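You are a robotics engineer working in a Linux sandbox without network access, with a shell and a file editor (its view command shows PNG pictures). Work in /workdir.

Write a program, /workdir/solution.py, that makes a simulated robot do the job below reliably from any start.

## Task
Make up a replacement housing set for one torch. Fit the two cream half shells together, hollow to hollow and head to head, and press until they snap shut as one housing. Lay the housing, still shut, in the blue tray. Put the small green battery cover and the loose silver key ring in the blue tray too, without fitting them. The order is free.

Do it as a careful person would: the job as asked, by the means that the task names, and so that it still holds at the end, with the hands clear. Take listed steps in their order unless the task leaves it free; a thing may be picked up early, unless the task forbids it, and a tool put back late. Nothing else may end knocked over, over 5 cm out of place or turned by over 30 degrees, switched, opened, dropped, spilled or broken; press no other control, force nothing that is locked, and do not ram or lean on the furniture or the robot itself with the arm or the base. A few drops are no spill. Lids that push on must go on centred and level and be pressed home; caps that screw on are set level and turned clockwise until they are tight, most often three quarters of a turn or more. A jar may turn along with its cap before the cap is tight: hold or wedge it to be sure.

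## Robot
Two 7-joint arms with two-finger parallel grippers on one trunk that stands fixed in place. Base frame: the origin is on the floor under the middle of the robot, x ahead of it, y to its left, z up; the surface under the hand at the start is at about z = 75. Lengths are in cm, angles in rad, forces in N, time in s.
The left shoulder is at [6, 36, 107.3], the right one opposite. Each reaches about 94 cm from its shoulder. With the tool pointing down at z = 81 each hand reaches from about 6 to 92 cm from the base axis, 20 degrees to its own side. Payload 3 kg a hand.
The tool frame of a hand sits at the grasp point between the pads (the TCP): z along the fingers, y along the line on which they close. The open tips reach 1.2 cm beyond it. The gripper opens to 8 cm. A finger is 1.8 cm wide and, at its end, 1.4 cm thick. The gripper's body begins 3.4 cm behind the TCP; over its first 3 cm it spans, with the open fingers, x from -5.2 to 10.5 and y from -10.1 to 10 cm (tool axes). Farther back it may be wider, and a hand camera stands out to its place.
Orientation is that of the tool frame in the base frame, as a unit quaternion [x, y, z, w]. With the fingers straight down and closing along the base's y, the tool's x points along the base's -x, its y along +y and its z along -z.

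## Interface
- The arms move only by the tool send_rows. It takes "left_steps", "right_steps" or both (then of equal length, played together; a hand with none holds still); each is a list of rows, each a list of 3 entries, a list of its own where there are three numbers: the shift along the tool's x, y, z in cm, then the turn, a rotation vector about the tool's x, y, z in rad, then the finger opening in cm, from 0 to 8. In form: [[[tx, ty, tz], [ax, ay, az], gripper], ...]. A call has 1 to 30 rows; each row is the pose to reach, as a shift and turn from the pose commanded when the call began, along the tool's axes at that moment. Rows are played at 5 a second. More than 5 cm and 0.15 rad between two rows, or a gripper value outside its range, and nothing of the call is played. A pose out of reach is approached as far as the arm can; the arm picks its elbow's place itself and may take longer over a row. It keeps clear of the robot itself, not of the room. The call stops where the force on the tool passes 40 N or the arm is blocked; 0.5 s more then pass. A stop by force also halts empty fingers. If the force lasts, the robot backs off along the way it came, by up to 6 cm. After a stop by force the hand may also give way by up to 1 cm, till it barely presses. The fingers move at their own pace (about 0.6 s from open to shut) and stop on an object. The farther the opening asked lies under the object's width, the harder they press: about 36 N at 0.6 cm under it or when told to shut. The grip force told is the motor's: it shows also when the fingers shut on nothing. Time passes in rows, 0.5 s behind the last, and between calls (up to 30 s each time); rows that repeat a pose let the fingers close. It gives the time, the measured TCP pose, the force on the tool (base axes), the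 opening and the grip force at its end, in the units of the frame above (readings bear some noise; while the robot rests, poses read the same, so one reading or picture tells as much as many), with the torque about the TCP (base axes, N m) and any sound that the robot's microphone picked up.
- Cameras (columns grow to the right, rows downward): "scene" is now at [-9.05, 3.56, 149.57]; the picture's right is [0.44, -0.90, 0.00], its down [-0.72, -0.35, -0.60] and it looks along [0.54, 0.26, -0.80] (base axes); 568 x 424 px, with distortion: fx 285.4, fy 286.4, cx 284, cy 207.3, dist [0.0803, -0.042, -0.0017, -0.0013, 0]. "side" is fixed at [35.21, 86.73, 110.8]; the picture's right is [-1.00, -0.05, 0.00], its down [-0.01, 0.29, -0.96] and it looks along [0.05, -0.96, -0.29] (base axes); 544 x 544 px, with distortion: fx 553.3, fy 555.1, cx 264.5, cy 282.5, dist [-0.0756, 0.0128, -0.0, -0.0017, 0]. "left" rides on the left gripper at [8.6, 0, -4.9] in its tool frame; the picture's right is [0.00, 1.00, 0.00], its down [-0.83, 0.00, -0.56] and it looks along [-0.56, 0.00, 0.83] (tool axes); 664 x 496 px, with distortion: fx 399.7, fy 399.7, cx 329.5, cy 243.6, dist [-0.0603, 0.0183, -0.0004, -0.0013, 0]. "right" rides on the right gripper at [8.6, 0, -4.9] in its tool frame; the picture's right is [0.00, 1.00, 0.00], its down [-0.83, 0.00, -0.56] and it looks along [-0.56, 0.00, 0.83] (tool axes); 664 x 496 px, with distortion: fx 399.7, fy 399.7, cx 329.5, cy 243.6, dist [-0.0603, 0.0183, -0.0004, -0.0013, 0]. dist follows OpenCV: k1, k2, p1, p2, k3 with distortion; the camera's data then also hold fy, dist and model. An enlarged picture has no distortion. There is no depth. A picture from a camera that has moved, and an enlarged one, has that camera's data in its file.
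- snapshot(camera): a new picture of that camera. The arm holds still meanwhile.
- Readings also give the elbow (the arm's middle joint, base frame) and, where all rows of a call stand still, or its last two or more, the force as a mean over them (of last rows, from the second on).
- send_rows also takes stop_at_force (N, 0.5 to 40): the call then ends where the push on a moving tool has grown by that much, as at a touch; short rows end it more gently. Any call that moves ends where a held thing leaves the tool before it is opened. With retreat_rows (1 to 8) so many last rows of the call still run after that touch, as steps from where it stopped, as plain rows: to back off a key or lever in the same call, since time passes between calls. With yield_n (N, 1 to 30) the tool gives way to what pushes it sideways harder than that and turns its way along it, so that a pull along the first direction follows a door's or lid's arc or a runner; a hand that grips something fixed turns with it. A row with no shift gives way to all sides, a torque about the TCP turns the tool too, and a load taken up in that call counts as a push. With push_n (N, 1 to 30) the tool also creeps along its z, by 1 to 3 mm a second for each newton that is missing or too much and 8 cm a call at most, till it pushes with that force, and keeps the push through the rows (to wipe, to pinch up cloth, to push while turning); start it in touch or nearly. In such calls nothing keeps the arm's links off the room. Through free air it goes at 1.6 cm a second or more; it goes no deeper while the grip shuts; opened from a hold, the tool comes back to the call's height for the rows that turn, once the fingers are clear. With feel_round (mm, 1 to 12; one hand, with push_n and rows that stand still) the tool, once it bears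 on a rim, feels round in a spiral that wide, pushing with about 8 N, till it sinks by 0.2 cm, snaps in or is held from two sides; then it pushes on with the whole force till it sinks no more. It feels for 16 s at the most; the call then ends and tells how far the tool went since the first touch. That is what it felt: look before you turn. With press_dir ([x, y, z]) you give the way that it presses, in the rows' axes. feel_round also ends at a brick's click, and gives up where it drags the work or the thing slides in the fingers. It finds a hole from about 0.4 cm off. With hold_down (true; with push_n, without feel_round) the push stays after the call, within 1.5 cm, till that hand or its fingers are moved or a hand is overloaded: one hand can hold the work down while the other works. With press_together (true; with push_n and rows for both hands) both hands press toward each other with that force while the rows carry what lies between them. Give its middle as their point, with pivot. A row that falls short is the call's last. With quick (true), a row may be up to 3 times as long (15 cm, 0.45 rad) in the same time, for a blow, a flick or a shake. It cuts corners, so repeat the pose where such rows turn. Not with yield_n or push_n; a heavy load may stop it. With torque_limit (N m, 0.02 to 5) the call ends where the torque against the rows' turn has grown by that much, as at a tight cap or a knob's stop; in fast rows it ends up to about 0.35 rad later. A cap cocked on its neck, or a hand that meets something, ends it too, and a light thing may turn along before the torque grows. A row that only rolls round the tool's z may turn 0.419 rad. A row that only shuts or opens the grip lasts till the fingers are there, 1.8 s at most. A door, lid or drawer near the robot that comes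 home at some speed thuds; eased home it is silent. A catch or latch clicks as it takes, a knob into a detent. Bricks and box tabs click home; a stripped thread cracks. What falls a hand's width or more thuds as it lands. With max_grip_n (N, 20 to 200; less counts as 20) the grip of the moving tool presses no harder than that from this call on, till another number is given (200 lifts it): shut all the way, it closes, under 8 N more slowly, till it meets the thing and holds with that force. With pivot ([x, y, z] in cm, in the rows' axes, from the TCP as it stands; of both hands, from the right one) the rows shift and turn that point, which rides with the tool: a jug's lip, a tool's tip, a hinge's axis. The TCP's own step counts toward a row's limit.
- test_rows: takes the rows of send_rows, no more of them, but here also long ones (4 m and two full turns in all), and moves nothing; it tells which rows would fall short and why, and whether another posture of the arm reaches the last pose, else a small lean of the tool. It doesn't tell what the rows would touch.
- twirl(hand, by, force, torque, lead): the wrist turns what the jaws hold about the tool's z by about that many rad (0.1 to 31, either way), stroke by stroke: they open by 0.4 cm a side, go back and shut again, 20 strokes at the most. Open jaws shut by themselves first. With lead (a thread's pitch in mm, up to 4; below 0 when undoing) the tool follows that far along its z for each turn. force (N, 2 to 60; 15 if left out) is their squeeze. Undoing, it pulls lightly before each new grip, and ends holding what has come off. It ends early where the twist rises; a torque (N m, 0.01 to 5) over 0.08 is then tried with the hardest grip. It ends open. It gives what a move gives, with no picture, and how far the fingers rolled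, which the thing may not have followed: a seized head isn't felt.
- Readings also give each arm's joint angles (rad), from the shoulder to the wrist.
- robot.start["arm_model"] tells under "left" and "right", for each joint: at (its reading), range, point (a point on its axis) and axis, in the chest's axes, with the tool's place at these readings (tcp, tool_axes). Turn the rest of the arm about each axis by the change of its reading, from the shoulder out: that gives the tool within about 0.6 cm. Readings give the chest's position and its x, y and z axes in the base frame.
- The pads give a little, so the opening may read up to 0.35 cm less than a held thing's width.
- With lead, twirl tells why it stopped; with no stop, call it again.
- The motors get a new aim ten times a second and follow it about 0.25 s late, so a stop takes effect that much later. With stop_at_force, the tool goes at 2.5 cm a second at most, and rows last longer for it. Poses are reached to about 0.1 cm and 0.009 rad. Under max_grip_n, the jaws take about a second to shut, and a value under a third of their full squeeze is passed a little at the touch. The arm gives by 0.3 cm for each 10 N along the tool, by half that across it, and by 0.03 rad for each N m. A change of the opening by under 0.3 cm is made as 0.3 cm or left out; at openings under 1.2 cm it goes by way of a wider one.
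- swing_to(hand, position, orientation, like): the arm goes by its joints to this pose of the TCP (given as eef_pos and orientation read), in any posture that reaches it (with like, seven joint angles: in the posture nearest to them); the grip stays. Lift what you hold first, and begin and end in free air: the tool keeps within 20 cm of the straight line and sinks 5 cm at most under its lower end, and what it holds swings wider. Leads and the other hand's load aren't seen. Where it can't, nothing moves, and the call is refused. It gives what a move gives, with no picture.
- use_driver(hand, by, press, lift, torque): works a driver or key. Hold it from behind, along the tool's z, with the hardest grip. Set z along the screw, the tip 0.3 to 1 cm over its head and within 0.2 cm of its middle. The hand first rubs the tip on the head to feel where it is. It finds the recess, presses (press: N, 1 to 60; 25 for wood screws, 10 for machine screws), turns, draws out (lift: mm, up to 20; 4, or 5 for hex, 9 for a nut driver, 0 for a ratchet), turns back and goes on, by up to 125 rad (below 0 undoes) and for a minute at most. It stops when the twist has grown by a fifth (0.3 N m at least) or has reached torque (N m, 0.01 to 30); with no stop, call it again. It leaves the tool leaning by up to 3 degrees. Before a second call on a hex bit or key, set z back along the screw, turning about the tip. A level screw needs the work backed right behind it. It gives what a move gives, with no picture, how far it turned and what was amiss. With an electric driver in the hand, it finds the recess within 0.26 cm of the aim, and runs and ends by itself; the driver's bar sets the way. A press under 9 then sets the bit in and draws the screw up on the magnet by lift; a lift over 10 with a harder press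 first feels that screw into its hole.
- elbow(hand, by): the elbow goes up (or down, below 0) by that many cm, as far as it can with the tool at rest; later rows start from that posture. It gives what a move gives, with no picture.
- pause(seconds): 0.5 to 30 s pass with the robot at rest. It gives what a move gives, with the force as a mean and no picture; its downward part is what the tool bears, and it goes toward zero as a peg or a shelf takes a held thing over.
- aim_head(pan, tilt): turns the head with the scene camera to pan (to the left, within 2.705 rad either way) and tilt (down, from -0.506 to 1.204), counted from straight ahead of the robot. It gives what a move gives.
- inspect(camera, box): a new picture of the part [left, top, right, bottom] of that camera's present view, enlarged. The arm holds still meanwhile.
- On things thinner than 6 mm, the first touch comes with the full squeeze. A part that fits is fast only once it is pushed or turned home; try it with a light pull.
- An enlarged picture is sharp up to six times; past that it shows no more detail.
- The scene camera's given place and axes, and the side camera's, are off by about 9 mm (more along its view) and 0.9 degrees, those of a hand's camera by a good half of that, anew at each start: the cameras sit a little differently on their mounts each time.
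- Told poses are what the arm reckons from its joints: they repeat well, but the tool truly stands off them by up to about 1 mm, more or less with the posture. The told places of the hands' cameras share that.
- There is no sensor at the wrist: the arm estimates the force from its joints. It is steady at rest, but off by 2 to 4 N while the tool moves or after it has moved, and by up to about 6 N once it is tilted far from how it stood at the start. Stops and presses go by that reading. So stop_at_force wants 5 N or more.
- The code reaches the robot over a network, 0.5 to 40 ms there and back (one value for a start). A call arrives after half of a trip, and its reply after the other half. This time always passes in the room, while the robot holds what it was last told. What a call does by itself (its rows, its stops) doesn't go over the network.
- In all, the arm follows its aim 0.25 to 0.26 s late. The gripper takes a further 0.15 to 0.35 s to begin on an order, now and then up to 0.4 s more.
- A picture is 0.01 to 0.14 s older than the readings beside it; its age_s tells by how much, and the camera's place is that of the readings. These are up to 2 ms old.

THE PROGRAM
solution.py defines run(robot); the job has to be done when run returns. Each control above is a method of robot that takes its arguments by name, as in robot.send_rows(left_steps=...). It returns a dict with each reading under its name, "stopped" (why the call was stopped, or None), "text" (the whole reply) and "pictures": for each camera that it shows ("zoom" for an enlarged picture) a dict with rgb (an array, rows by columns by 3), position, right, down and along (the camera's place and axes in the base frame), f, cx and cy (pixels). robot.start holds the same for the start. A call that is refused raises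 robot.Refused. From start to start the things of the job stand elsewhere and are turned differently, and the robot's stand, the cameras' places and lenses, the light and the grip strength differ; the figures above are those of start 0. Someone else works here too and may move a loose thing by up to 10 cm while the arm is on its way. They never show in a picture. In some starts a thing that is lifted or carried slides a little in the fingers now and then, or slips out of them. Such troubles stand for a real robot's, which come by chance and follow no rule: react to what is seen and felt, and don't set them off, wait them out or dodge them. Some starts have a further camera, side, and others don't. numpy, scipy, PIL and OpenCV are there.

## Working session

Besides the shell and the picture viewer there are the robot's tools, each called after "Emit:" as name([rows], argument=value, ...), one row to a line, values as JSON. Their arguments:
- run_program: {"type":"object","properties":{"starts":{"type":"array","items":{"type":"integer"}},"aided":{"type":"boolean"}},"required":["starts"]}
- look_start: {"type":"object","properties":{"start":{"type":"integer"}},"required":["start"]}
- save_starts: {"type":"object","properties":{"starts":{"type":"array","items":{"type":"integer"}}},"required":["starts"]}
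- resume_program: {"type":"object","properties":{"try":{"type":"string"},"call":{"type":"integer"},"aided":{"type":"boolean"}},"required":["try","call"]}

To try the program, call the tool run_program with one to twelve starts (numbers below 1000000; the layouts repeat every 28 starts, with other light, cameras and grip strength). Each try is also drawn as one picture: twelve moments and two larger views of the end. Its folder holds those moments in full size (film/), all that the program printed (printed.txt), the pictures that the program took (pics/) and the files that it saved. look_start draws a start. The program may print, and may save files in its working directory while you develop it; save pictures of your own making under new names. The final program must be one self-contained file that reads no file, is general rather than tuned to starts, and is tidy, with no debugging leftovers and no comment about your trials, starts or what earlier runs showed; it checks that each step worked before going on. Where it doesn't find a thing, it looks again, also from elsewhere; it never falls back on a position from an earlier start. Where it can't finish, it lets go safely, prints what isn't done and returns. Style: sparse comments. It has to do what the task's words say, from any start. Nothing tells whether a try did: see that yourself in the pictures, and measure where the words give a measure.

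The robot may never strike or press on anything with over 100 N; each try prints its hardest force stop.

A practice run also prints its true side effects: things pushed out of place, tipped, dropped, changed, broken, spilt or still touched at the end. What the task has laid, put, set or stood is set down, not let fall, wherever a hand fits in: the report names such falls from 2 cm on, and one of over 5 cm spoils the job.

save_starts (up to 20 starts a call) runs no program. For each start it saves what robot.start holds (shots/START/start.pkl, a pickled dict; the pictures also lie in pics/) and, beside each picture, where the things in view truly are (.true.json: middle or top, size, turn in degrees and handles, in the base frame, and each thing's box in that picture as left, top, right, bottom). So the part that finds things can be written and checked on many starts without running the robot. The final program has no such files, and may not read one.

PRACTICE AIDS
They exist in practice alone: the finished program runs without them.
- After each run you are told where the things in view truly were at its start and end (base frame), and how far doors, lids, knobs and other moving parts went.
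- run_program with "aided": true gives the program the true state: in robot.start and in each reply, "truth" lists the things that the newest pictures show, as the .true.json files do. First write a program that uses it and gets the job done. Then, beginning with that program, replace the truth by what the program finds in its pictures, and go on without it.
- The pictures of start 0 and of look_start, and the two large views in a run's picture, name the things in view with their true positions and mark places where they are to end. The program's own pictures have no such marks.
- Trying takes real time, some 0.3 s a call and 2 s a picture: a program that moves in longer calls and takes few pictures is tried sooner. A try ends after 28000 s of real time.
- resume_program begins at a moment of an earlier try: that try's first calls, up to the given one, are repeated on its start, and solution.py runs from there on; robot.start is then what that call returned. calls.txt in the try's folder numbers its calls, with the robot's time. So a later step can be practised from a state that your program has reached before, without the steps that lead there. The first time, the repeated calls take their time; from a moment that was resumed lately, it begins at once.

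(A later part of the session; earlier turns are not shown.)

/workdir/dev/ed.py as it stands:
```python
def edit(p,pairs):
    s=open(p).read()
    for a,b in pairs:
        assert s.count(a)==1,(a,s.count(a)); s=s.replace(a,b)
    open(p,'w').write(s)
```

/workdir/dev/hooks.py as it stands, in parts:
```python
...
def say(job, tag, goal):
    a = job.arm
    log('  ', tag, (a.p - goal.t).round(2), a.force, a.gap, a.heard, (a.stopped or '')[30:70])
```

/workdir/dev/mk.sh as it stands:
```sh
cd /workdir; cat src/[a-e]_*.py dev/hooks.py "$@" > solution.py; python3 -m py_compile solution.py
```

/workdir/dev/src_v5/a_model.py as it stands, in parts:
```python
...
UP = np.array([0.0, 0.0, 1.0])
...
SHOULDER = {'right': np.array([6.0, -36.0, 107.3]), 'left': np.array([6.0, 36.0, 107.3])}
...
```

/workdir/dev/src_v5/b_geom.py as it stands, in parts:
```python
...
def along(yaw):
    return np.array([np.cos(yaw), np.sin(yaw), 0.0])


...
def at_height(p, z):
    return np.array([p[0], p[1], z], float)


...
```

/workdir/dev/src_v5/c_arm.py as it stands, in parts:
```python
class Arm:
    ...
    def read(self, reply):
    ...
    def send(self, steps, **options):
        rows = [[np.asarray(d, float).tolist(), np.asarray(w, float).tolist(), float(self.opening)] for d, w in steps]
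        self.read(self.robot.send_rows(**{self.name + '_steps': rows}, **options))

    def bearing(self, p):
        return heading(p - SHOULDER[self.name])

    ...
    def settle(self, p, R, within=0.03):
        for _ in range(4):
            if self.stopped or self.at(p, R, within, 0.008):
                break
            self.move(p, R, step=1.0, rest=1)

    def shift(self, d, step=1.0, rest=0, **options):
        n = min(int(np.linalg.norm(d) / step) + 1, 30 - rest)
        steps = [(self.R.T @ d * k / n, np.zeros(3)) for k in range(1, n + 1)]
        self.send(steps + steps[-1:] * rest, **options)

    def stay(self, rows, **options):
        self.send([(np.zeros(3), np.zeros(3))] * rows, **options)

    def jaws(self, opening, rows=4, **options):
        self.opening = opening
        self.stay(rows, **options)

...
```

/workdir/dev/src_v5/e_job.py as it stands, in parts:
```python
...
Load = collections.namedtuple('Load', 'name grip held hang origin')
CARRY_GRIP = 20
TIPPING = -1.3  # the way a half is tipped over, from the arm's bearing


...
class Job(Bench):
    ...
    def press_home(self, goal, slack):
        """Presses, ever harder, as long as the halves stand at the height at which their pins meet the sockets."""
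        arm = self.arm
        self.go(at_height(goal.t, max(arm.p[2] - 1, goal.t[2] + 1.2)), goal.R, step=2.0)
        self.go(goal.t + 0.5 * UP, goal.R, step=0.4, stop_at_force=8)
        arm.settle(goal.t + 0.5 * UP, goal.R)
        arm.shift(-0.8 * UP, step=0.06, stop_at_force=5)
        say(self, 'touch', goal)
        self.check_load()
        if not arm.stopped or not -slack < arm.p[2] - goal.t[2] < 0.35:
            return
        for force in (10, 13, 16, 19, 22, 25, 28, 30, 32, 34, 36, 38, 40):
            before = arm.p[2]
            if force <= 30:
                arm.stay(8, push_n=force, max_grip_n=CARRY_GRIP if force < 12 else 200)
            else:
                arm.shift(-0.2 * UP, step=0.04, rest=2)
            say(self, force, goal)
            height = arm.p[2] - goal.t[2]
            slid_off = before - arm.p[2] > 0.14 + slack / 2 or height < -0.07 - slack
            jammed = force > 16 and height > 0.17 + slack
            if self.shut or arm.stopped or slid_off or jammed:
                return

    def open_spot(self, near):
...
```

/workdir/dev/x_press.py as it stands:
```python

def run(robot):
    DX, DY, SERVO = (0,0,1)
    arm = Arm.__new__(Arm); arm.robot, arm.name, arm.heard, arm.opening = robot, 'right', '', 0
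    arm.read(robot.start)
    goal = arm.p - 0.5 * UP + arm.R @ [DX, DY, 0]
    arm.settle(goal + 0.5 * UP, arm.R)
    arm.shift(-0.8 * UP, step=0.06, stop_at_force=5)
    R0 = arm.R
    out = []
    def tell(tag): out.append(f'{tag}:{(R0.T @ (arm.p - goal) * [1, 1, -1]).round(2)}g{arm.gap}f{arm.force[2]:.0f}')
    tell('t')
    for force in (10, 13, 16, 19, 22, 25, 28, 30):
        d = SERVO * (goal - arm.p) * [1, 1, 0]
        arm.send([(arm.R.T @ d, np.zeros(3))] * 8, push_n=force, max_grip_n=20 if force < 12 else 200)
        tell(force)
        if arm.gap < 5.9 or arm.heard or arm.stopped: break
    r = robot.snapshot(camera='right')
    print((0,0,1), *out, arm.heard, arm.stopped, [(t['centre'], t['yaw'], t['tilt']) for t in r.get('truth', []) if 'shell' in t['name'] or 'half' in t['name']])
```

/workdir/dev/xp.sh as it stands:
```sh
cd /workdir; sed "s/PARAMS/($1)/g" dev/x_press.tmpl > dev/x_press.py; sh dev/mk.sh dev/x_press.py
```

```bash
cd /workdir && ls runs | tail -30; for r in runs/050_* runs/052_*; do echo "== $r"; grep -E '^   (touch|[0-9]+) ' $r/log.txt | cut -c1-110; done 2>/dev/null | head -150
```

```text
051_start223
052_start223
052_start235
052_start240
052_start245
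052_start246
052_start251
052_start256
052_start257
053_start260
053_start261
053_start262
053_start263
053_start264
053_start265
053_start266
053_start267
053_start268
053_start269
053_start270
053_start271
054_start260
055_start260
056_start260
057_start260
058_start260
059_start257
060_start260
061_start260
062_start260
== runs/050_start222
== runs/050_start223
== runs/050_start224
== runs/050_start225
== runs/050_start226
== runs/050_start227
== runs/050_start228
== runs/050_start229
== runs/050_start230
== runs/050_start231
== runs/050_start232
== runs/050_start233
== runs/052_start223
   touch [ 0.03 -0.03  0.11] [0.4 0.8 0.5] 6.24   the force on the tool changed by as muc
   10 [0.06 0.05 0.08] [-0.7 -1.  11.2] 6.24  
   13 [ 0.05  0.05 -0.04] [-2.2  1.3 13.2] 6.21 heard: snap 
== runs/052_start235
   touch [0.   0.03 0.15] [0.8 0.8 1.2] 6.25   the force on the tool changed by as muc
   10 [0.08 0.02 0.14] [0.4 1.1 9.1] 6.25  
   13 [0.13 0.02 0.13] [-0.4  1.  11.4] 6.22  
   16 [0.21 0.06 0.09] [-0.8  0.4 16.9] 6.22  
   19 [0.25 0.09 0.09] [-0.8  0.4 18.9] 6.22  
   22 [0.28 0.08 0.11] [-0.9  1.3 22.4] 6.22  
   25 [ 0.3   0.07 -0.  ] [-0.6  0.9 24.8] 6.22 heard: snap 
== runs/052_start240
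   touch [ 0.01 -0.02  0.15] [ 0.5 -0.3 -1.4] 6.26   the force on the tool changed by as muc
   10 [0.07 0.07 0.12] [-1.2 -2.9 11.5] 6.26  
   13 [0.08 0.11 0.12] [ 0.  -0.4 12.7] 6.23  
   16 [0.09 0.08 0.02] [-2.2  0.1 13.2] 6.23 heard: snap 
== runs/052_start245
   touch [-0.04 -0.01  0.14] [-0.7 -0.2  4.8] 6.26   the force on the tool changed by as muc
   10 [0.03 0.02 0.09] [-1.  -0.8  9.5] 6.26  
   13 [0.11 0.02 0.08] [-2.3  0.2 12.8] 6.23  
   16 [0.15 0.02 0.05] [-2.1 -0.2 16.3] 6.23  
   19 [ 0.14  0.01 -0.01] [-2.  -0.1 19.5] 6.23 heard: snap 
== runs/052_start246
   touch [-0.   -0.02  0.14] [ 0.6 -0.9  1.4] 6.27   the force on the tool changed by as muc
   10 [0.02 0.06 0.1 ] [ 1.1 -2.3  9.4] 6.24  
   13 [0.04 0.12 0.1 ] [ 1.2 -3.  13.1] 6.2  
   16 [0.08 0.15 0.09] [ 0.3 -2.2 15.9] 6.2  
   19 [0.05 0.18 0.01] [ 2.  -1.8 18.7] 6.2 heard: snap 
== runs/052_start251
   touch [-0.02 -0.03  0.14] [ 0.6 -0.1  1.1] 6.24   the force on the tool changed by as muc
   10 [ 0.   -0.01  0.12] [0.6 0.7 6.7] 6.24  
   13 [0.03 0.   0.09] [ 0.   0.6 12.4] 6.21  
   16 [0.03 0.01 0.02] [-0.8 -0.2 17.5] 6.21 heard: snap 
== runs/052_start256
   touch [0.05 0.05 0.12] [0.  0.  0.8] 6.27  : the force on the tool changed by as mu
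   10 [0.09 0.05 0.1 ] [-0.7  0.2  8.5] 6.27  
   13 [0.08 0.11 0.08] [-0.5 -0.8 12.7] 6.24  
   16 [0.08 0.13 0.07] [ 0.4  0.  15. ] 6.24  
   19 [0.09 0.16 0.06] [-0.1 -1.4 20. ] 6.24  
   22 [ 0.13  0.18 -0.02] [-0.5 -1.4 20.4] 6.24 heard: snap 
== runs/052_start257
   touch [ 0.01 -0.01  0.15] [-0.2 -2.2  0.6] 6.25   the force on the tool changed by as muc
   10 [ 0.11 -0.    0.11] [-1.3 -1.9  9.7] 6.25  
   13 [0.14 0.03 0.09] [-1.3 -3.2 13. ] 6.21  
   16 [0.15 0.01 0.08] [-1.4 -1.9 16.1] 6.21  
   19 [ 0.19 -0.    0.09] [-1.8 -2.5 19. ] 6.21  
   22 [ 0.21 -0.02  0.  ] [-1.7 -1.7 22. ] 6.21 heard: snap 
```

```bash
cd /workdir && cat src/a_model.py | head -60; sed -n 40,70p runs/053_start260/calls.txt | cut -c1-200
```

```text
"""Snap two torch half shells together; lay housing, battery cover and key ring in the blue tray."""
import collections
import contextlib
import itertools

import cv2
import numpy as np
from scipy.interpolate import CubicSpline
from scipy.ndimage import binary_fill_holes
from scipy.optimize import least_squares
from scipy.spatial import cKDTree
from scipy.spatial.transform import Rotation as Rot

UP = np.array([0.0, 0.0, 1.0])
CAM_AT = np.array([8.6, 0.0, -4.9])
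CAM_ALONG = np.array([-0.5625, 0.0, 0.8268])
TIP = 1.23
CREAM, BRIGHT, BLUE = (-0.45, 1.4, -0.5), (-0.2, 0.3, 0.4), (-1.0, 0.0, 1.0)  # weights of red, green and blue
BENCH_HUE = np.array([0.99, 1.0, 1.095])
FINE = (0.4, 0.3, 0.2, 0.1, 0.06, 0.05)
COARSE = (0.7,) + FINE
SHOULDER = {'right': np.array([6.0, -36.0, 107.3]), 'left': np.array([6.0, 36.0, 107.3])}

# Outside of a half shell (x to the head, y to the handle, parting plane z = 0):
# radii in 0.1 mm, ring by ring from the tail, each ring from the handle side over the back.
TAIL_ANGLES = np.radians([2, 15, 30, 45, 60, 75, 90])
STATIONS = [-1.7, -1.3, -0.9, -0.5, -0.15, 0.15, 0.4, 0.6, 0.8, 1.0, 1.25, 1.5, 1.8, 2.2, 2.6, 2.95, 3.13]
RADII = np.array([
    [151, 151, 151, 151, 151, 151, 151, 151, 151, 151, 151, 151, 151],
    [153, 153, 152, 150, 149, 147, 146, 145, 146, 146, 147, 147, 146],
    [160, 158, 154, 149, 142, 137, 135, 135, 137, 140, 143, 144, 145],
    [164, 162, 154, 144, 133, 126, 123, 123, 127, 132, 138, 142, 142],
    [168, 165, 154, 139, 126, 118, 114, 115, 120, 127, 135, 140, 140],
    [171, 168, 155, 134, 123, 114, 111, 112, 117, 125, 135, 139, 138],
    [179, 175, 159, 135, 122, 113, 111, 113, 120, 128, 139, 137, 131],
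    [184, 180, 163, 137, 122, 113, 111, 115, 124, 132, 144, 136, 126],
    [185, 181, 164, 137, 122, 113, 111, 116, 125, 133, 144, 136, 125],
    [183, 179, 163, 137, 121, 112, 110, 114, 123, 131, 143, 137, 127],
    [178, 173, 158, 134, 120, 111, 108, 111, 118, 127, 138, 137, 131],
    [170, 165, 150, 130, 117, 108, 105, 106, 112, 119, 131, 134, 132],
    [162, 154, 141, 124, 111, 105, 102, 103, 105, 112, 121, 126, 127],
    [148, 142, 130, 115, 106, 103, 101, 102, 102, 104, 110, 114, 115],
    [131, 126, 116, 108, 104, 103, 102, 102, 101, 101, 102, 103, 104],
    [115, 113, 110, 108, 107, 107, 106, 105, 104, 104, 103, 103, 103],
    [115, 116, 114, 114, 113, 113, 112, 111, 110, 109, 109, 109, 109],
    [122, 123, 122, 121, 120, 120, 119, 118, 118, 117, 117, 116, 117],
    [129, 129, 128, 127, 127, 125, 124, 125, 124, 123, 123, 123, 123],
    [131, 131, 130, 130, 129, 128, 128, 127, 127, 126, 126, 125, 125],
    [133, 133, 132, 131, 131, 130, 129, 129, 128, 127, 127, 127, 126],
    [134, 135, 133, 133, 132, 131, 131, 131, 130, 130, 129, 129, 128],
    [134, 133, 133, 133, 132, 131, 130, 129, 128, 127, 127, 127, 126]]) / 100
HATCH = (-2.0, -0.15, 0.43)  # battery opening: from x, to x, height


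def shell_surface():
    rings, spokes = RADII.shape
    u = np.linspace(0, rings - 1, 4 * rings - 3)
    a = np.linspace(0, np.pi, 4 * spokes - 3)
    r = CubicSpline(np.arange(rings), RADII)(u)
    r = CubicSpline(np.linspace(0, np.pi, spokes), r, axis=1)(a)
40 71.1 s send_rows
41 73.0 s send_rows
42 74.0 s send_rows
43 76.9 s send_rows
44 76.9 s inspect
45 77.0 s inspect
46 78.2 s send_rows
47 79.1 s send_rows
48 80.1 s send_rows
49 81.0 s send_rows
50 81.9 s send_rows
51 82.8 s send_rows
52 85.2 s send_rows
53 87.3 s send_rows
54 89.5 s send_rows
55 91.6 s send_rows
56 93.7 s send_rows
57 96.3 s send_rows
58 97.6 s send_rows
59 98.3 s send_rows
60 99.8 s send_rows
61 101.6 s send_rows
62 101.6 s snapshot
63 101.8 s inspect
64 109.0 s send_rows
65 109.0 s snapshot
66 109.2 s inspect
67 112.3 s send_rows
68 116.5 s send_rows
69 116.5 s snapshot
70 119.9 s send_rows
```

```bash
cd /workdir && cat > dev/x_p2.py <<'EOF'

def run(robot):
    arm = Arm.__new__(Arm); arm.robot, arm.name, arm.heard, arm.opening = robot, 'right', '', 0
    arm.read(robot.start)
    goal = arm.p - 0.5 * UP
    arm.shift(-0.8 * UP, step=0.06, stop_at_force=5)
    R0 = arm.R
    def parts():
        r = robot.snapshot(camera='right')
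        return [(t['centre'], t['yaw'], t['tilt']) for t in r.get('truth', []) if 'centre' in t and ('shell' in t['name'] or 'half' in t['name'])]
    def tell(tag): print(f'{tag}:{(arm.p - goal).round(2)} g{arm.gap} f{arm.force}', Rot.from_matrix(R0.T @ arm.R).as_rotvec().round(3), parts())
    print(R0.round(2).tolist(), arm.bearing(arm.p))
    tell('t')
    for force in (10, 10, 13, 13):
        arm.stay(8, push_n=force, max_grip_n=20 if force < 12 else 200)
        tell(force)
        arm.read(robot.pause(seconds=1.0))
        tell('pause')
EOF
sh dev/mk.sh dev/x_p2.py
```

```text
(no output)
```

Emit:
resume_program(try="053_start260", call=51, aided=true)

```text
start 260: the program ran to its end; ended at 100 s after 18 calls; force stops 0; side effects: upper shell is still touched; picture: runs/063_start260/film.png
truly, at the start (base frame, cm): lower shell middle [34.9, -20.2, 75.7], turned 59.0 degrees; blue parts tray top [40.5, 24.1, 75.3], turned 76.0 degrees; battery cover middle [64.9, -10.0, 75.2], turned -140.0 degrees; blue parts tray middle [40.5, 24.1, 77.0], turned 76.0 degrees; key ring middle [64.0, -23.2, 75.1], turned 138.0 degrees; press lever middle [68.9, 21.2, 100.2], turned to -0.0 degrees (shut 0.0, open 100.0); press ram middle [74.0, 17.0, 91.0], slid to -0.0 (shut 0.0, open 5.2); screw jar middle [61.0, 36.0, 78.0], turned 90.0 degrees; torch button middle [68.0, 31.2, 76.4], slid to -0.0 (shut 0.0, open 0.1); light module middle [73.4, -26.1, 75.7], turned -131.0 degrees; torch middle [69.0, 32.0, 76.2], turned 159.0 degrees; steel parts dish middle [45.0, 42.0, 76.7], turned 90.0 degrees; light module middle [73.1, -32.0, 75.5], turned -96.0 degrees; light module middle [76.6, -27.7, 75.7], turned -106.0 degrees; light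 module middle [77.3, -30.5, 75.7], turned 59.0 degrees; light module middle [77.0, -35.9, 75.5], turned -80.0 degrees
truly, at the end (base frame, cm): lower shell middle [35.0, -20.1, 75.7], turned 60.0 degrees; blue parts tray top [40.5, 24.1, 75.3], turned 76.0 degrees; battery cover middle [64.9, -10.0, 75.2], turned -140.0 degrees; blue parts tray middle [40.5, 24.1, 77.0], turned 76.0 degrees; key ring middle [64.0, -23.2, 75.1], turned 138.0 degrees; mating upper half middle [34.9, -20.1, 77.0], turned 60.0 degrees; light module middle [73.4, -26.1, 75.7], turned -131.0 degrees; pliers middle [44.9, 53.8, 75.8], turned 180.0 degrees; steel parts dish middle [45.0, 42.0, 76.7], turned 90.0 degrees; light module middle [73.1, -32.0, 75.5], turned -96.0 degrees; light module middle [76.6, -27.7, 75.7], turned -106.0 degrees; light module middle [77.3, -30.5, 75.7], turned 59.0 degrees; light module middle [77.0, -35.9, 75.5], turned -80.0 degrees
truly, parts that move: press lever turns from 0 (shut) to 100 (open) degrees: -0 at the start, -0 to -0 on the way, -0 at the end; press ram slides from 0 (shut) to 52 (open) mm: -0 at the start, -0 to -0 on the way, -0 at the end; torch button slides from 0 (shut) to 1 (open) mm: -0 at the start, -0 to -0 on the way, -0 at the end
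[[-0.86, 0.5, 0.07], [0.5, 0.87, 0.01], [-0.06, 0.05, -1.0]] 0.4948028364834781
t:[-0.02  0.01  0.06] g6.26 f[1.  0.  0.3] [0. 0. 0.] [([34.9, -20.2, 75.7], 60.0, 4), ([34.8, -20.2, 77.0], 60.0, 4)]
10:[0.06 0.06 0.01] g6.26 f[-2.  -1.3 11.6] [0. 0. 0.] [([34.9, -20.1, 75.7], 60.0, 3), ([34.9, -20.1, 77.0], 60.0, 3)]
pause:[0.09 0.08 0.01] g6.26 f[-1.2 -0.7 11.3] [-0.001 -0.002 -0.   ] [([35.0, -20.1, 75.7], 60.0, 3), ([34.9, -20.1, 77.0], 60.0, 3)]
10:[0.06 0.08 0.02] g6.26 f[0.5 1.6 7.8] [-0.002 -0.001  0.   ] [([35.0, -20.1, 75.7], 60.0, 3), ([34.9, -20.1, 77.0], 60.0, 3)]
pause:[0.05 0.07 0.02] g6.26 f[0.3 0.7 7.3] [-0.002 -0.001  0.   ] [([35.0, -20.1, 75.7], 60.0, 3), ([34.9, -20.1, 77.0], 60.0, 3)]
13:[0.07 0.1  0.02] g6.22 f[-0.5  0.7 12. ] [-0.003 -0.003  0.   ] [([35.0, -20.1, 75.7], 60.0, 3), ([34.9, -20.1, 77.0], 60.0, 3)]
pause:[0.06 0.09 0.02] g6.22 f[-0.6  0.2 12. ] [-0.003 -0.003  0.   ] [([35.0, -20.1, 75.7], 60.0, 3), ([34.9, -20.1, 77.0], 60.0, 3)]
13:[0.07 0.1  0.  ] g6.22 f[-0.1  1.  13.1] [-0.003 -0.003  0.   ] [([35.0, -20.1, 75.7], 60.0, 3), ([34.9, -20.1, 77.0], 60.0, 3)]
pause:[0.07 0.1  0.  ] g6.22 f[-0.2  1.1 12.8] [-0.003 -0.003  0.   ] [([35.0, -20.1, 75.7], 60.0, 3), ([34.9, -20.1, 77.0], 60.0, 3)]
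```

```bash
cd /workdir && ls runs | tail -3 && cat > dev/x_press.tmpl <<'EOF'

def run(robot):
    DX, DY, SERVO, FF = PARAMS
    arm = Arm.__new__(Arm); arm.robot, arm.name, arm.heard, arm.opening = robot, 'right', '', 0
    arm.read(robot.start)
    goal = arm.p - 0.5 * UP + arm.R @ [DX, DY, 0]
    arm.settle(goal + 0.5 * UP, arm.R)
    arm.shift(-0.8 * UP, step=0.06, stop_at_force=5)
    R0 = arm.R
    out = []
    def tell(tag): out.append(f'{tag}:{(R0.T @ (arm.p - goal) * [1, 1, -1]).round(2)}g{arm.gap}f{arm.force[2]:.0f}')
    tell('t')
    last = 1
    for force in (10, 13, 16, 19, 22, 25, 28, 30):
        d = SERVO * (goal - arm.p) * [1, 1, 0] - FF * (force - last) * along(arm.bearing(arm.p))
        last = force
        arm.send([(arm.R.T @ d * min(k / 4, 1), np.zeros(3)) for k in range(1, 9)], push_n=force, max_grip_n=20 if force < 12 else 200)
        tell(force)
        if arm.gap < 5.9 or arm.heard or arm.stopped: break
    r = robot.snapshot(camera='right')
    print(PARAMS, *out, arm.heard, arm.stopped, [(t['centre'], t['yaw'], t['tilt']) for t in r.get('truth', []) if 'shell' in t['name'] or 'half' in t['name']])
EOF
sh dev/xp.sh "0,0.06,0,0"
```

```text
061_start260
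062_start260
063_start260
```

Emit:
resume_program(try="053_start260", call=51, aided=true)

```text
start 260: the program ran to its end; ended at 98 s after 10 calls; force stops 0; side effects: upper shell is still touched; picture: runs/064_start260/film.png
truly, at the start (base frame, cm): lower shell middle [34.9, -20.2, 75.7], turned 59.0 degrees; blue parts tray top [40.5, 24.1, 75.3], turned 76.0 degrees; battery cover middle [64.9, -10.0, 75.2], turned -140.0 degrees; blue parts tray middle [40.5, 24.1, 77.0], turned 76.0 degrees; key ring middle [64.0, -23.2, 75.1], turned 138.0 degrees; press lever middle [68.9, 21.2, 100.2], turned to -0.0 degrees (shut 0.0, open 100.0); press ram middle [74.0, 17.0, 91.0], slid to -0.0 (shut 0.0, open 5.2); screw jar middle [61.0, 36.0, 78.0], turned 90.0 degrees; torch button middle [68.0, 31.2, 76.4], slid to -0.0 (shut 0.0, open 0.1); light module middle [73.4, -26.1, 75.7], turned -131.0 degrees; torch middle [69.0, 32.0, 76.2], turned 159.0 degrees; steel parts dish middle [45.0, 42.0, 76.7], turned 90.0 degrees; light module middle [73.1, -32.0, 75.5], turned -96.0 degrees; light module middle [76.6, -27.7, 75.7], turned -106.0 degrees; light module middle [77.3, -30.5, 75.7], turned 59.0 degrees; light module middle [77.0, -35.9, 75.5], turned -80.0 degrees
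truly, at the end (base frame, cm): lower shell middle [35.0, -20.1, 75.7], turned 60.0 degrees; blue parts tray top [40.5, 24.1, 75.3], turned 76.0 degrees; battery cover middle [64.9, -10.0, 75.2], turned -140.0 degrees; blue parts tray middle [40.5, 24.1, 77.0], turned 76.0 degrees; key ring middle [64.0, -23.2, 75.1], turned 138.0 degrees; mating upper half middle [35.0, -20.1, 76.9], turned 60.0 degrees; light module middle [73.4, -26.1, 75.7], turned -131.0 degrees; pliers middle [44.9, 53.8, 75.8], turned 180.0 degrees; steel parts dish middle [45.0, 42.0, 76.7], turned 90.0 degrees; light module middle [73.1, -32.0, 75.5], turned -96.0 degrees; light module middle [76.6, -27.7, 75.7], turned -106.0 degrees; light module middle [77.3, -30.5, 75.7], turned 59.0 degrees; light module middle [77.0, -35.9, 75.5], turned -80.0 degrees
truly, parts that move: press lever turns from 0 (shut) to 100 (open) degrees: -0 at the start, -0 to -0 on the way, -0 at the end; press ram slides from 0 (shut) to 52 (open) mm: -0 at the start, -0 to -0 on the way, -0 at the end; torch button slides from 0 (shut) to 1 (open) mm: -0 at the start, -0 to -0 on the way, -0 at the end
(0, 0.06, 0, 0) t:[ 0.02 -0.08  0.06]g6.26f2 10:[-0.05  0.    0.  ]g6.26f9 13:[-0.06  0.03  0.  ]g6.22f12 16:[-0.09  0.08 -0.01]g6.22f16 19:[-0.09  0.08 -0.09]g6.22f17 heard: snap None [([35.0, -20.1, 75.7], 60.0, 3), ([35.0, -20.1, 76.9], 60.0, 3)]
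```

```bash
cd /workdir && sh dev/xp.sh "0,0.06,0,0.01"
```

```text
(no output)
```

Emit:
resume_program(try="053_start260", call=51, aided=true)

```text
start 260: the program ran to its end; ended at 98 s after 10 calls; force stops 0; side effects: upper shell is still touched; picture: runs/065_start260/film.png
truly, at the start (base frame, cm): lower shell middle [34.9, -20.2, 75.7], turned 59.0 degrees; blue parts tray top [40.5, 24.1, 75.3], turned 76.0 degrees; battery cover middle [64.9, -10.0, 75.2], turned -140.0 degrees; blue parts tray middle [40.5, 24.1, 77.0], turned 76.0 degrees; key ring middle [64.0, -23.2, 75.1], turned 138.0 degrees; press lever middle [68.9, 21.2, 100.2], turned to -0.0 degrees (shut 0.0, open 100.0); press ram middle [74.0, 17.0, 91.0], slid to -0.0 (shut 0.0, open 5.2); screw jar middle [61.0, 36.0, 78.0], turned 90.0 degrees; torch button middle [68.0, 31.2, 76.4], slid to -0.0 (shut 0.0, open 0.1); light module middle [73.4, -26.1, 75.7], turned -131.0 degrees; torch middle [69.0, 32.0, 76.2], turned 159.0 degrees; steel parts dish middle [45.0, 42.0, 76.7], turned 90.0 degrees; light module middle [73.1, -32.0, 75.5], turned -96.0 degrees; light module middle [76.6, -27.7, 75.7], turned -106.0 degrees; light module middle [77.3, -30.5, 75.7], turned 59.0 degrees; light module middle [77.0, -35.9, 75.5], turned -80.0 degrees
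truly, at the end (base frame, cm): lower shell middle [34.9, -20.2, 75.7], turned 60.0 degrees; blue parts tray top [40.5, 24.1, 75.3], turned 76.0 degrees; battery cover middle [64.9, -10.0, 75.2], turned -140.0 degrees; blue parts tray middle [40.5, 24.1, 77.0], turned 76.0 degrees; key ring middle [64.0, -23.2, 75.1], turned 138.0 degrees; mating upper half middle [34.9, -20.2, 76.9], turned 60.0 degrees; light module middle [73.4, -26.1, 75.7], turned -131.0 degrees; pliers middle [44.9, 53.8, 75.8], turned 180.0 degrees; steel parts dish middle [45.0, 42.0, 76.7], turned 90.0 degrees; light module middle [73.1, -32.0, 75.5], turned -96.0 degrees; light module middle [76.6, -27.7, 75.7], turned -106.0 degrees; light module middle [77.3, -30.5, 75.7], turned 59.0 degrees; light module middle [77.0, -35.9, 75.5], turned -80.0 degrees
truly, parts that move: press lever turns from 0 (shut) to 100 (open) degrees: -0 at the start, -0 to -0 on the way, -0 at the end; press ram slides from 0 (shut) to 52 (open) mm: -0 at the start, -0 to -0 on the way, -0 at the end; torch button slides from 0 (shut) to 1 (open) mm: -0 at the start, -0 to -0 on the way, -0 at the end
(0, 0.06, 0, 0.01) t:[ 0.02 -0.08  0.06]g6.26f2 10:[-0.05 -0.05  0.01]g6.26f11 13:[-0.04 -0.05 -0.  ]g6.22f14 16:[-0.06 -0.05 -0.02]g6.22f16 19:[-0.03 -0.04 -0.09]g6.22f18 heard: snap None [([34.9, -20.2, 75.7], 60.0, 3), ([34.9, -20.2, 76.9], 60.0, 3)]
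```

```bash
cd /workdir && grep -E -B2 '^   (3[2-9]|40|more) ' runs/0[345]*/log.txt | cut -c1-150 | head -50; grep -n "def at_height" -A3 src/*.py; grep -n "def along" -A3 src/*.py
```

```text
runs/035_start16/log.txt-   27 [ 0.24  0.22 -0.1 ] [-2.  -0.7 28.8] 6.19  
runs/035_start16/log.txt-   30 [ 0.3   0.24 -0.11] [ 0.3 -1.5 28.1] 6.19  
runs/035_start16/log.txt:   more [ 0.3   0.27 -0.11] [-0.3 -0.2 33. ] 6.19  
runs/035_start16/log.txt:   more [ 0.36  0.3  -0.15] [ 0.6 -0.7 36.6] 6.23  
runs/035_start16/log.txt:   more [ 0.42  0.3  -0.22] [0.1 0.3 0.2] 6.23   the force on the tool passed its limit 
--
runs/036_start118/log.txt-   27 [0.21 0.17 0.23] [-1.4 -1.  27.2] 6.21  
runs/036_start118/log.txt-   30 [0.26 0.22 0.19] [-1.6 -1.6 29.4] 6.21  
runs/036_start118/log.txt:   more [0.32 0.26 0.2 ] [-2.7 -2.2 34.3] 6.21  
runs/036_start118/log.txt:   more [0.37 0.3  0.18] [-1.8 -2.  38.1] 6.21  
runs/036_start118/log.txt:   more [ 0.41  0.35 -0.04] [-0.7 -0.6 36.3] 6.24  
runs/036_start118/log.txt:   more [ 0.45  0.36 -0.1 ] [-0.8  0.7 38.6] 6.21  
runs/036_start118/log.txt:   more [ 0.45  0.37 -0.1 ] [0.  0.  0.9] 6.21   the force on the tool passed its limit 
--
runs/049_start219/log.txt-   28 [0.15 0.26 0.01] [ 0.4 -0.8 27.4] 6.2  
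runs/049_start219/log.txt-   30 [ 0.12  0.34 -0.12] [-1.3 -0.7 28.2] 6.16  
runs/049_start219/log.txt:   32 [ 0.13  0.34 -0.13] [-2.7 -2.  33.8] 6.16  
runs/049_start219/log.txt:   34 [ 0.25  0.36 -0.11] [ 1.1 -0.2  0.3] 6.17   the force on the tool passed its limit 
src/b_geom.py:23:def at_height(p, z):
src/b_geom.py-24-    return np.array([p[0], p[1], z], float)
src/b_geom.py-25-
src/b_geom.py-26-
src/b_geom.py:15:def along(yaw):
src/b_geom.py-16-    return np.array([np.cos(yaw), np.sin(yaw), 0.0])
src/b_geom.py-17-
src/b_geom.py-18-
```

```bash
cd /workdir && cat > dev/t41.py <<'EOF'
import glob,re,numpy as np
# drift per newton against the place of the press
rows=[]
for f in sorted(glob.glob('runs/0[345]*/log.txt')):
    low=None; cur=None
    for l in open(f):
        m=re.match(r'lower lower \[([^\]]*)\]',l)
        if m: low=np.array(m[1].split(),float)
        m=re.match(r'   (touch|\d+) \[([^\]]*)\] \[([^\]]*)\]',l)
        if not m or low is None: continue
        d=np.array(m[2].split(),float); F=np.array(m[3].split(),float)
        if m[1]=='touch': cur=d; continue
        if 'snap' in l and cur is not None:
            b=low[:2]-[6,-36]; r=np.linalg.norm(b); b/=r
            dd=(d-cur)[:2]; rows.append((r,dd@b/int(m[1]),dd@[-b[1],b[0]]/int(m[1]),int(m[1])))
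            cur=None
R=np.array(sorted(rows))
for lo,hi in ((25,36),(36,42),(42,48),(48,54),(54,60),(60,70)):
    s=R[(R[:,0]>=lo)&(R[:,0]<hi)]
    if len(s): print(lo,hi,len(s),s[:,1].mean().round(4),s[:,1].std().round(4),s[:,2].mean().round(4),s[:,2].std().round(4))
import collections; print(sorted(collections.Counter(R[:,3]).items()))
EOF
python3 dev/t41.py
```

```text
25 36 10 0.0033 0.0036 0.0004 0.0032
36 42 18 0.0077 0.0028 -0.0006 0.0022
42 48 15 0.0083 0.0024 0.0011 0.0011
48 54 19 0.0106 0.002 0.0005 0.0023
54 60 4 0.0126 0.0022 -0.0016 0.0012
60 70 1 0.0101 0.0 -0.0013 0.0
[(np.float64(10.0), 1), (np.float64(13.0), 4), (np.float64(16.0), 16), (np.float64(19.0), 7), (np.float64(20.0), 15), (np.float64(22.0), 4), (np.float64(24.0), 13), (np.float64(25.0), 2), (np.float64(27.0), 2), (np.float64(28.0), 1), (np.float64(30.0), 2)]
```

```bash
cd /workdir && python3 - <<'EOF'
from dev.ed import edit
edit('src/c_arm.py', [("""    def jaws(self, opening""", """    def press(self, spot, force, more, **options):
        \"\"\"Raises a downward push by so much more, and stays on its spot though the arm gives way outwards.\"\"\"
        d = at_height(0.5 * (spot - self.p) - 2e-4 * more * (spot - SHOULDER[self.name]), 0)
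        if force <= 30:
            options.update(push_n=force)
        else:
            d -= 0.05 * more * UP
        self.send([(self.R.T @ d * min(k / 4, 1), np.zeros(3)) for k in range(1, 9)], **options)

    def jaws(self, opening""")])
edit('src/e_job.py', [("""        for force in (10, 13, 16, 19, 22, 25, 28, 30, 32, 34, 36, 38, 40):
            before = arm.p[2]
            if force <= 30:
                arm.stay(8, push_n=force, max_grip_n=CARRY_GRIP if force < 12 else 200)
            else:
                arm.shift(-0.2 * UP, step=0.04, rest=2)
            say(self, force, goal)
            height = arm.p[2] - goal.t[2]
            slid_off = before - arm.p[2] > 0.14 + slack / 2 or height < -0.07 - slack
            jammed = force > 16 and height > 0.17 + slack
            if self.shut or arm.stopped or slid_off or jammed:
                return
""", """        spot, width = arm.p, arm.gap
        for last, force in zip(PUSHES, PUSHES[1:]):
            before = arm.p[2]
            arm.press(spot, force, force - last, max_grip_n=CARRY_GRIP if force < 12 else 200)
            say(self, force, goal)
            height = arm.p[2] - goal.t[2]
            slid_off = before - arm.p[2] > 0.14 + slack / 2 or height < -0.07 - slack or arm.gap < width - 0.2
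            jammed = force > 16 and height > 0.17 + slack
            if self.shut or arm.stopped or slid_off or jammed:
                break
        if not arm.stopped:
            arm.shift(0.03 * force * UP, step=0.2, max_grip_n=CARRY_GRIP)
            say(self, 'eased', goal)
"""), ("CARRY_GRIP = 20\n", "CARRY_GRIP = 20\nPUSHES = (1, 10, 13, 16, 19, 22, 25, 28, 30, 34, 38, 42)\n")])
EOF
sh dev/mk.sh && grep -n "def stay" -A2 src/c_arm.py && grep -n "stay(" src/*.py
```

```text
94:    def stay(self, rows, **options):
95-        self.send([(np.zeros(3), np.zeros(3))] * rows, **options)
96-
src/c_arm.py:94:    def stay(self, rows, **options):
src/c_arm.py:108:        self.stay(rows, **options)
```

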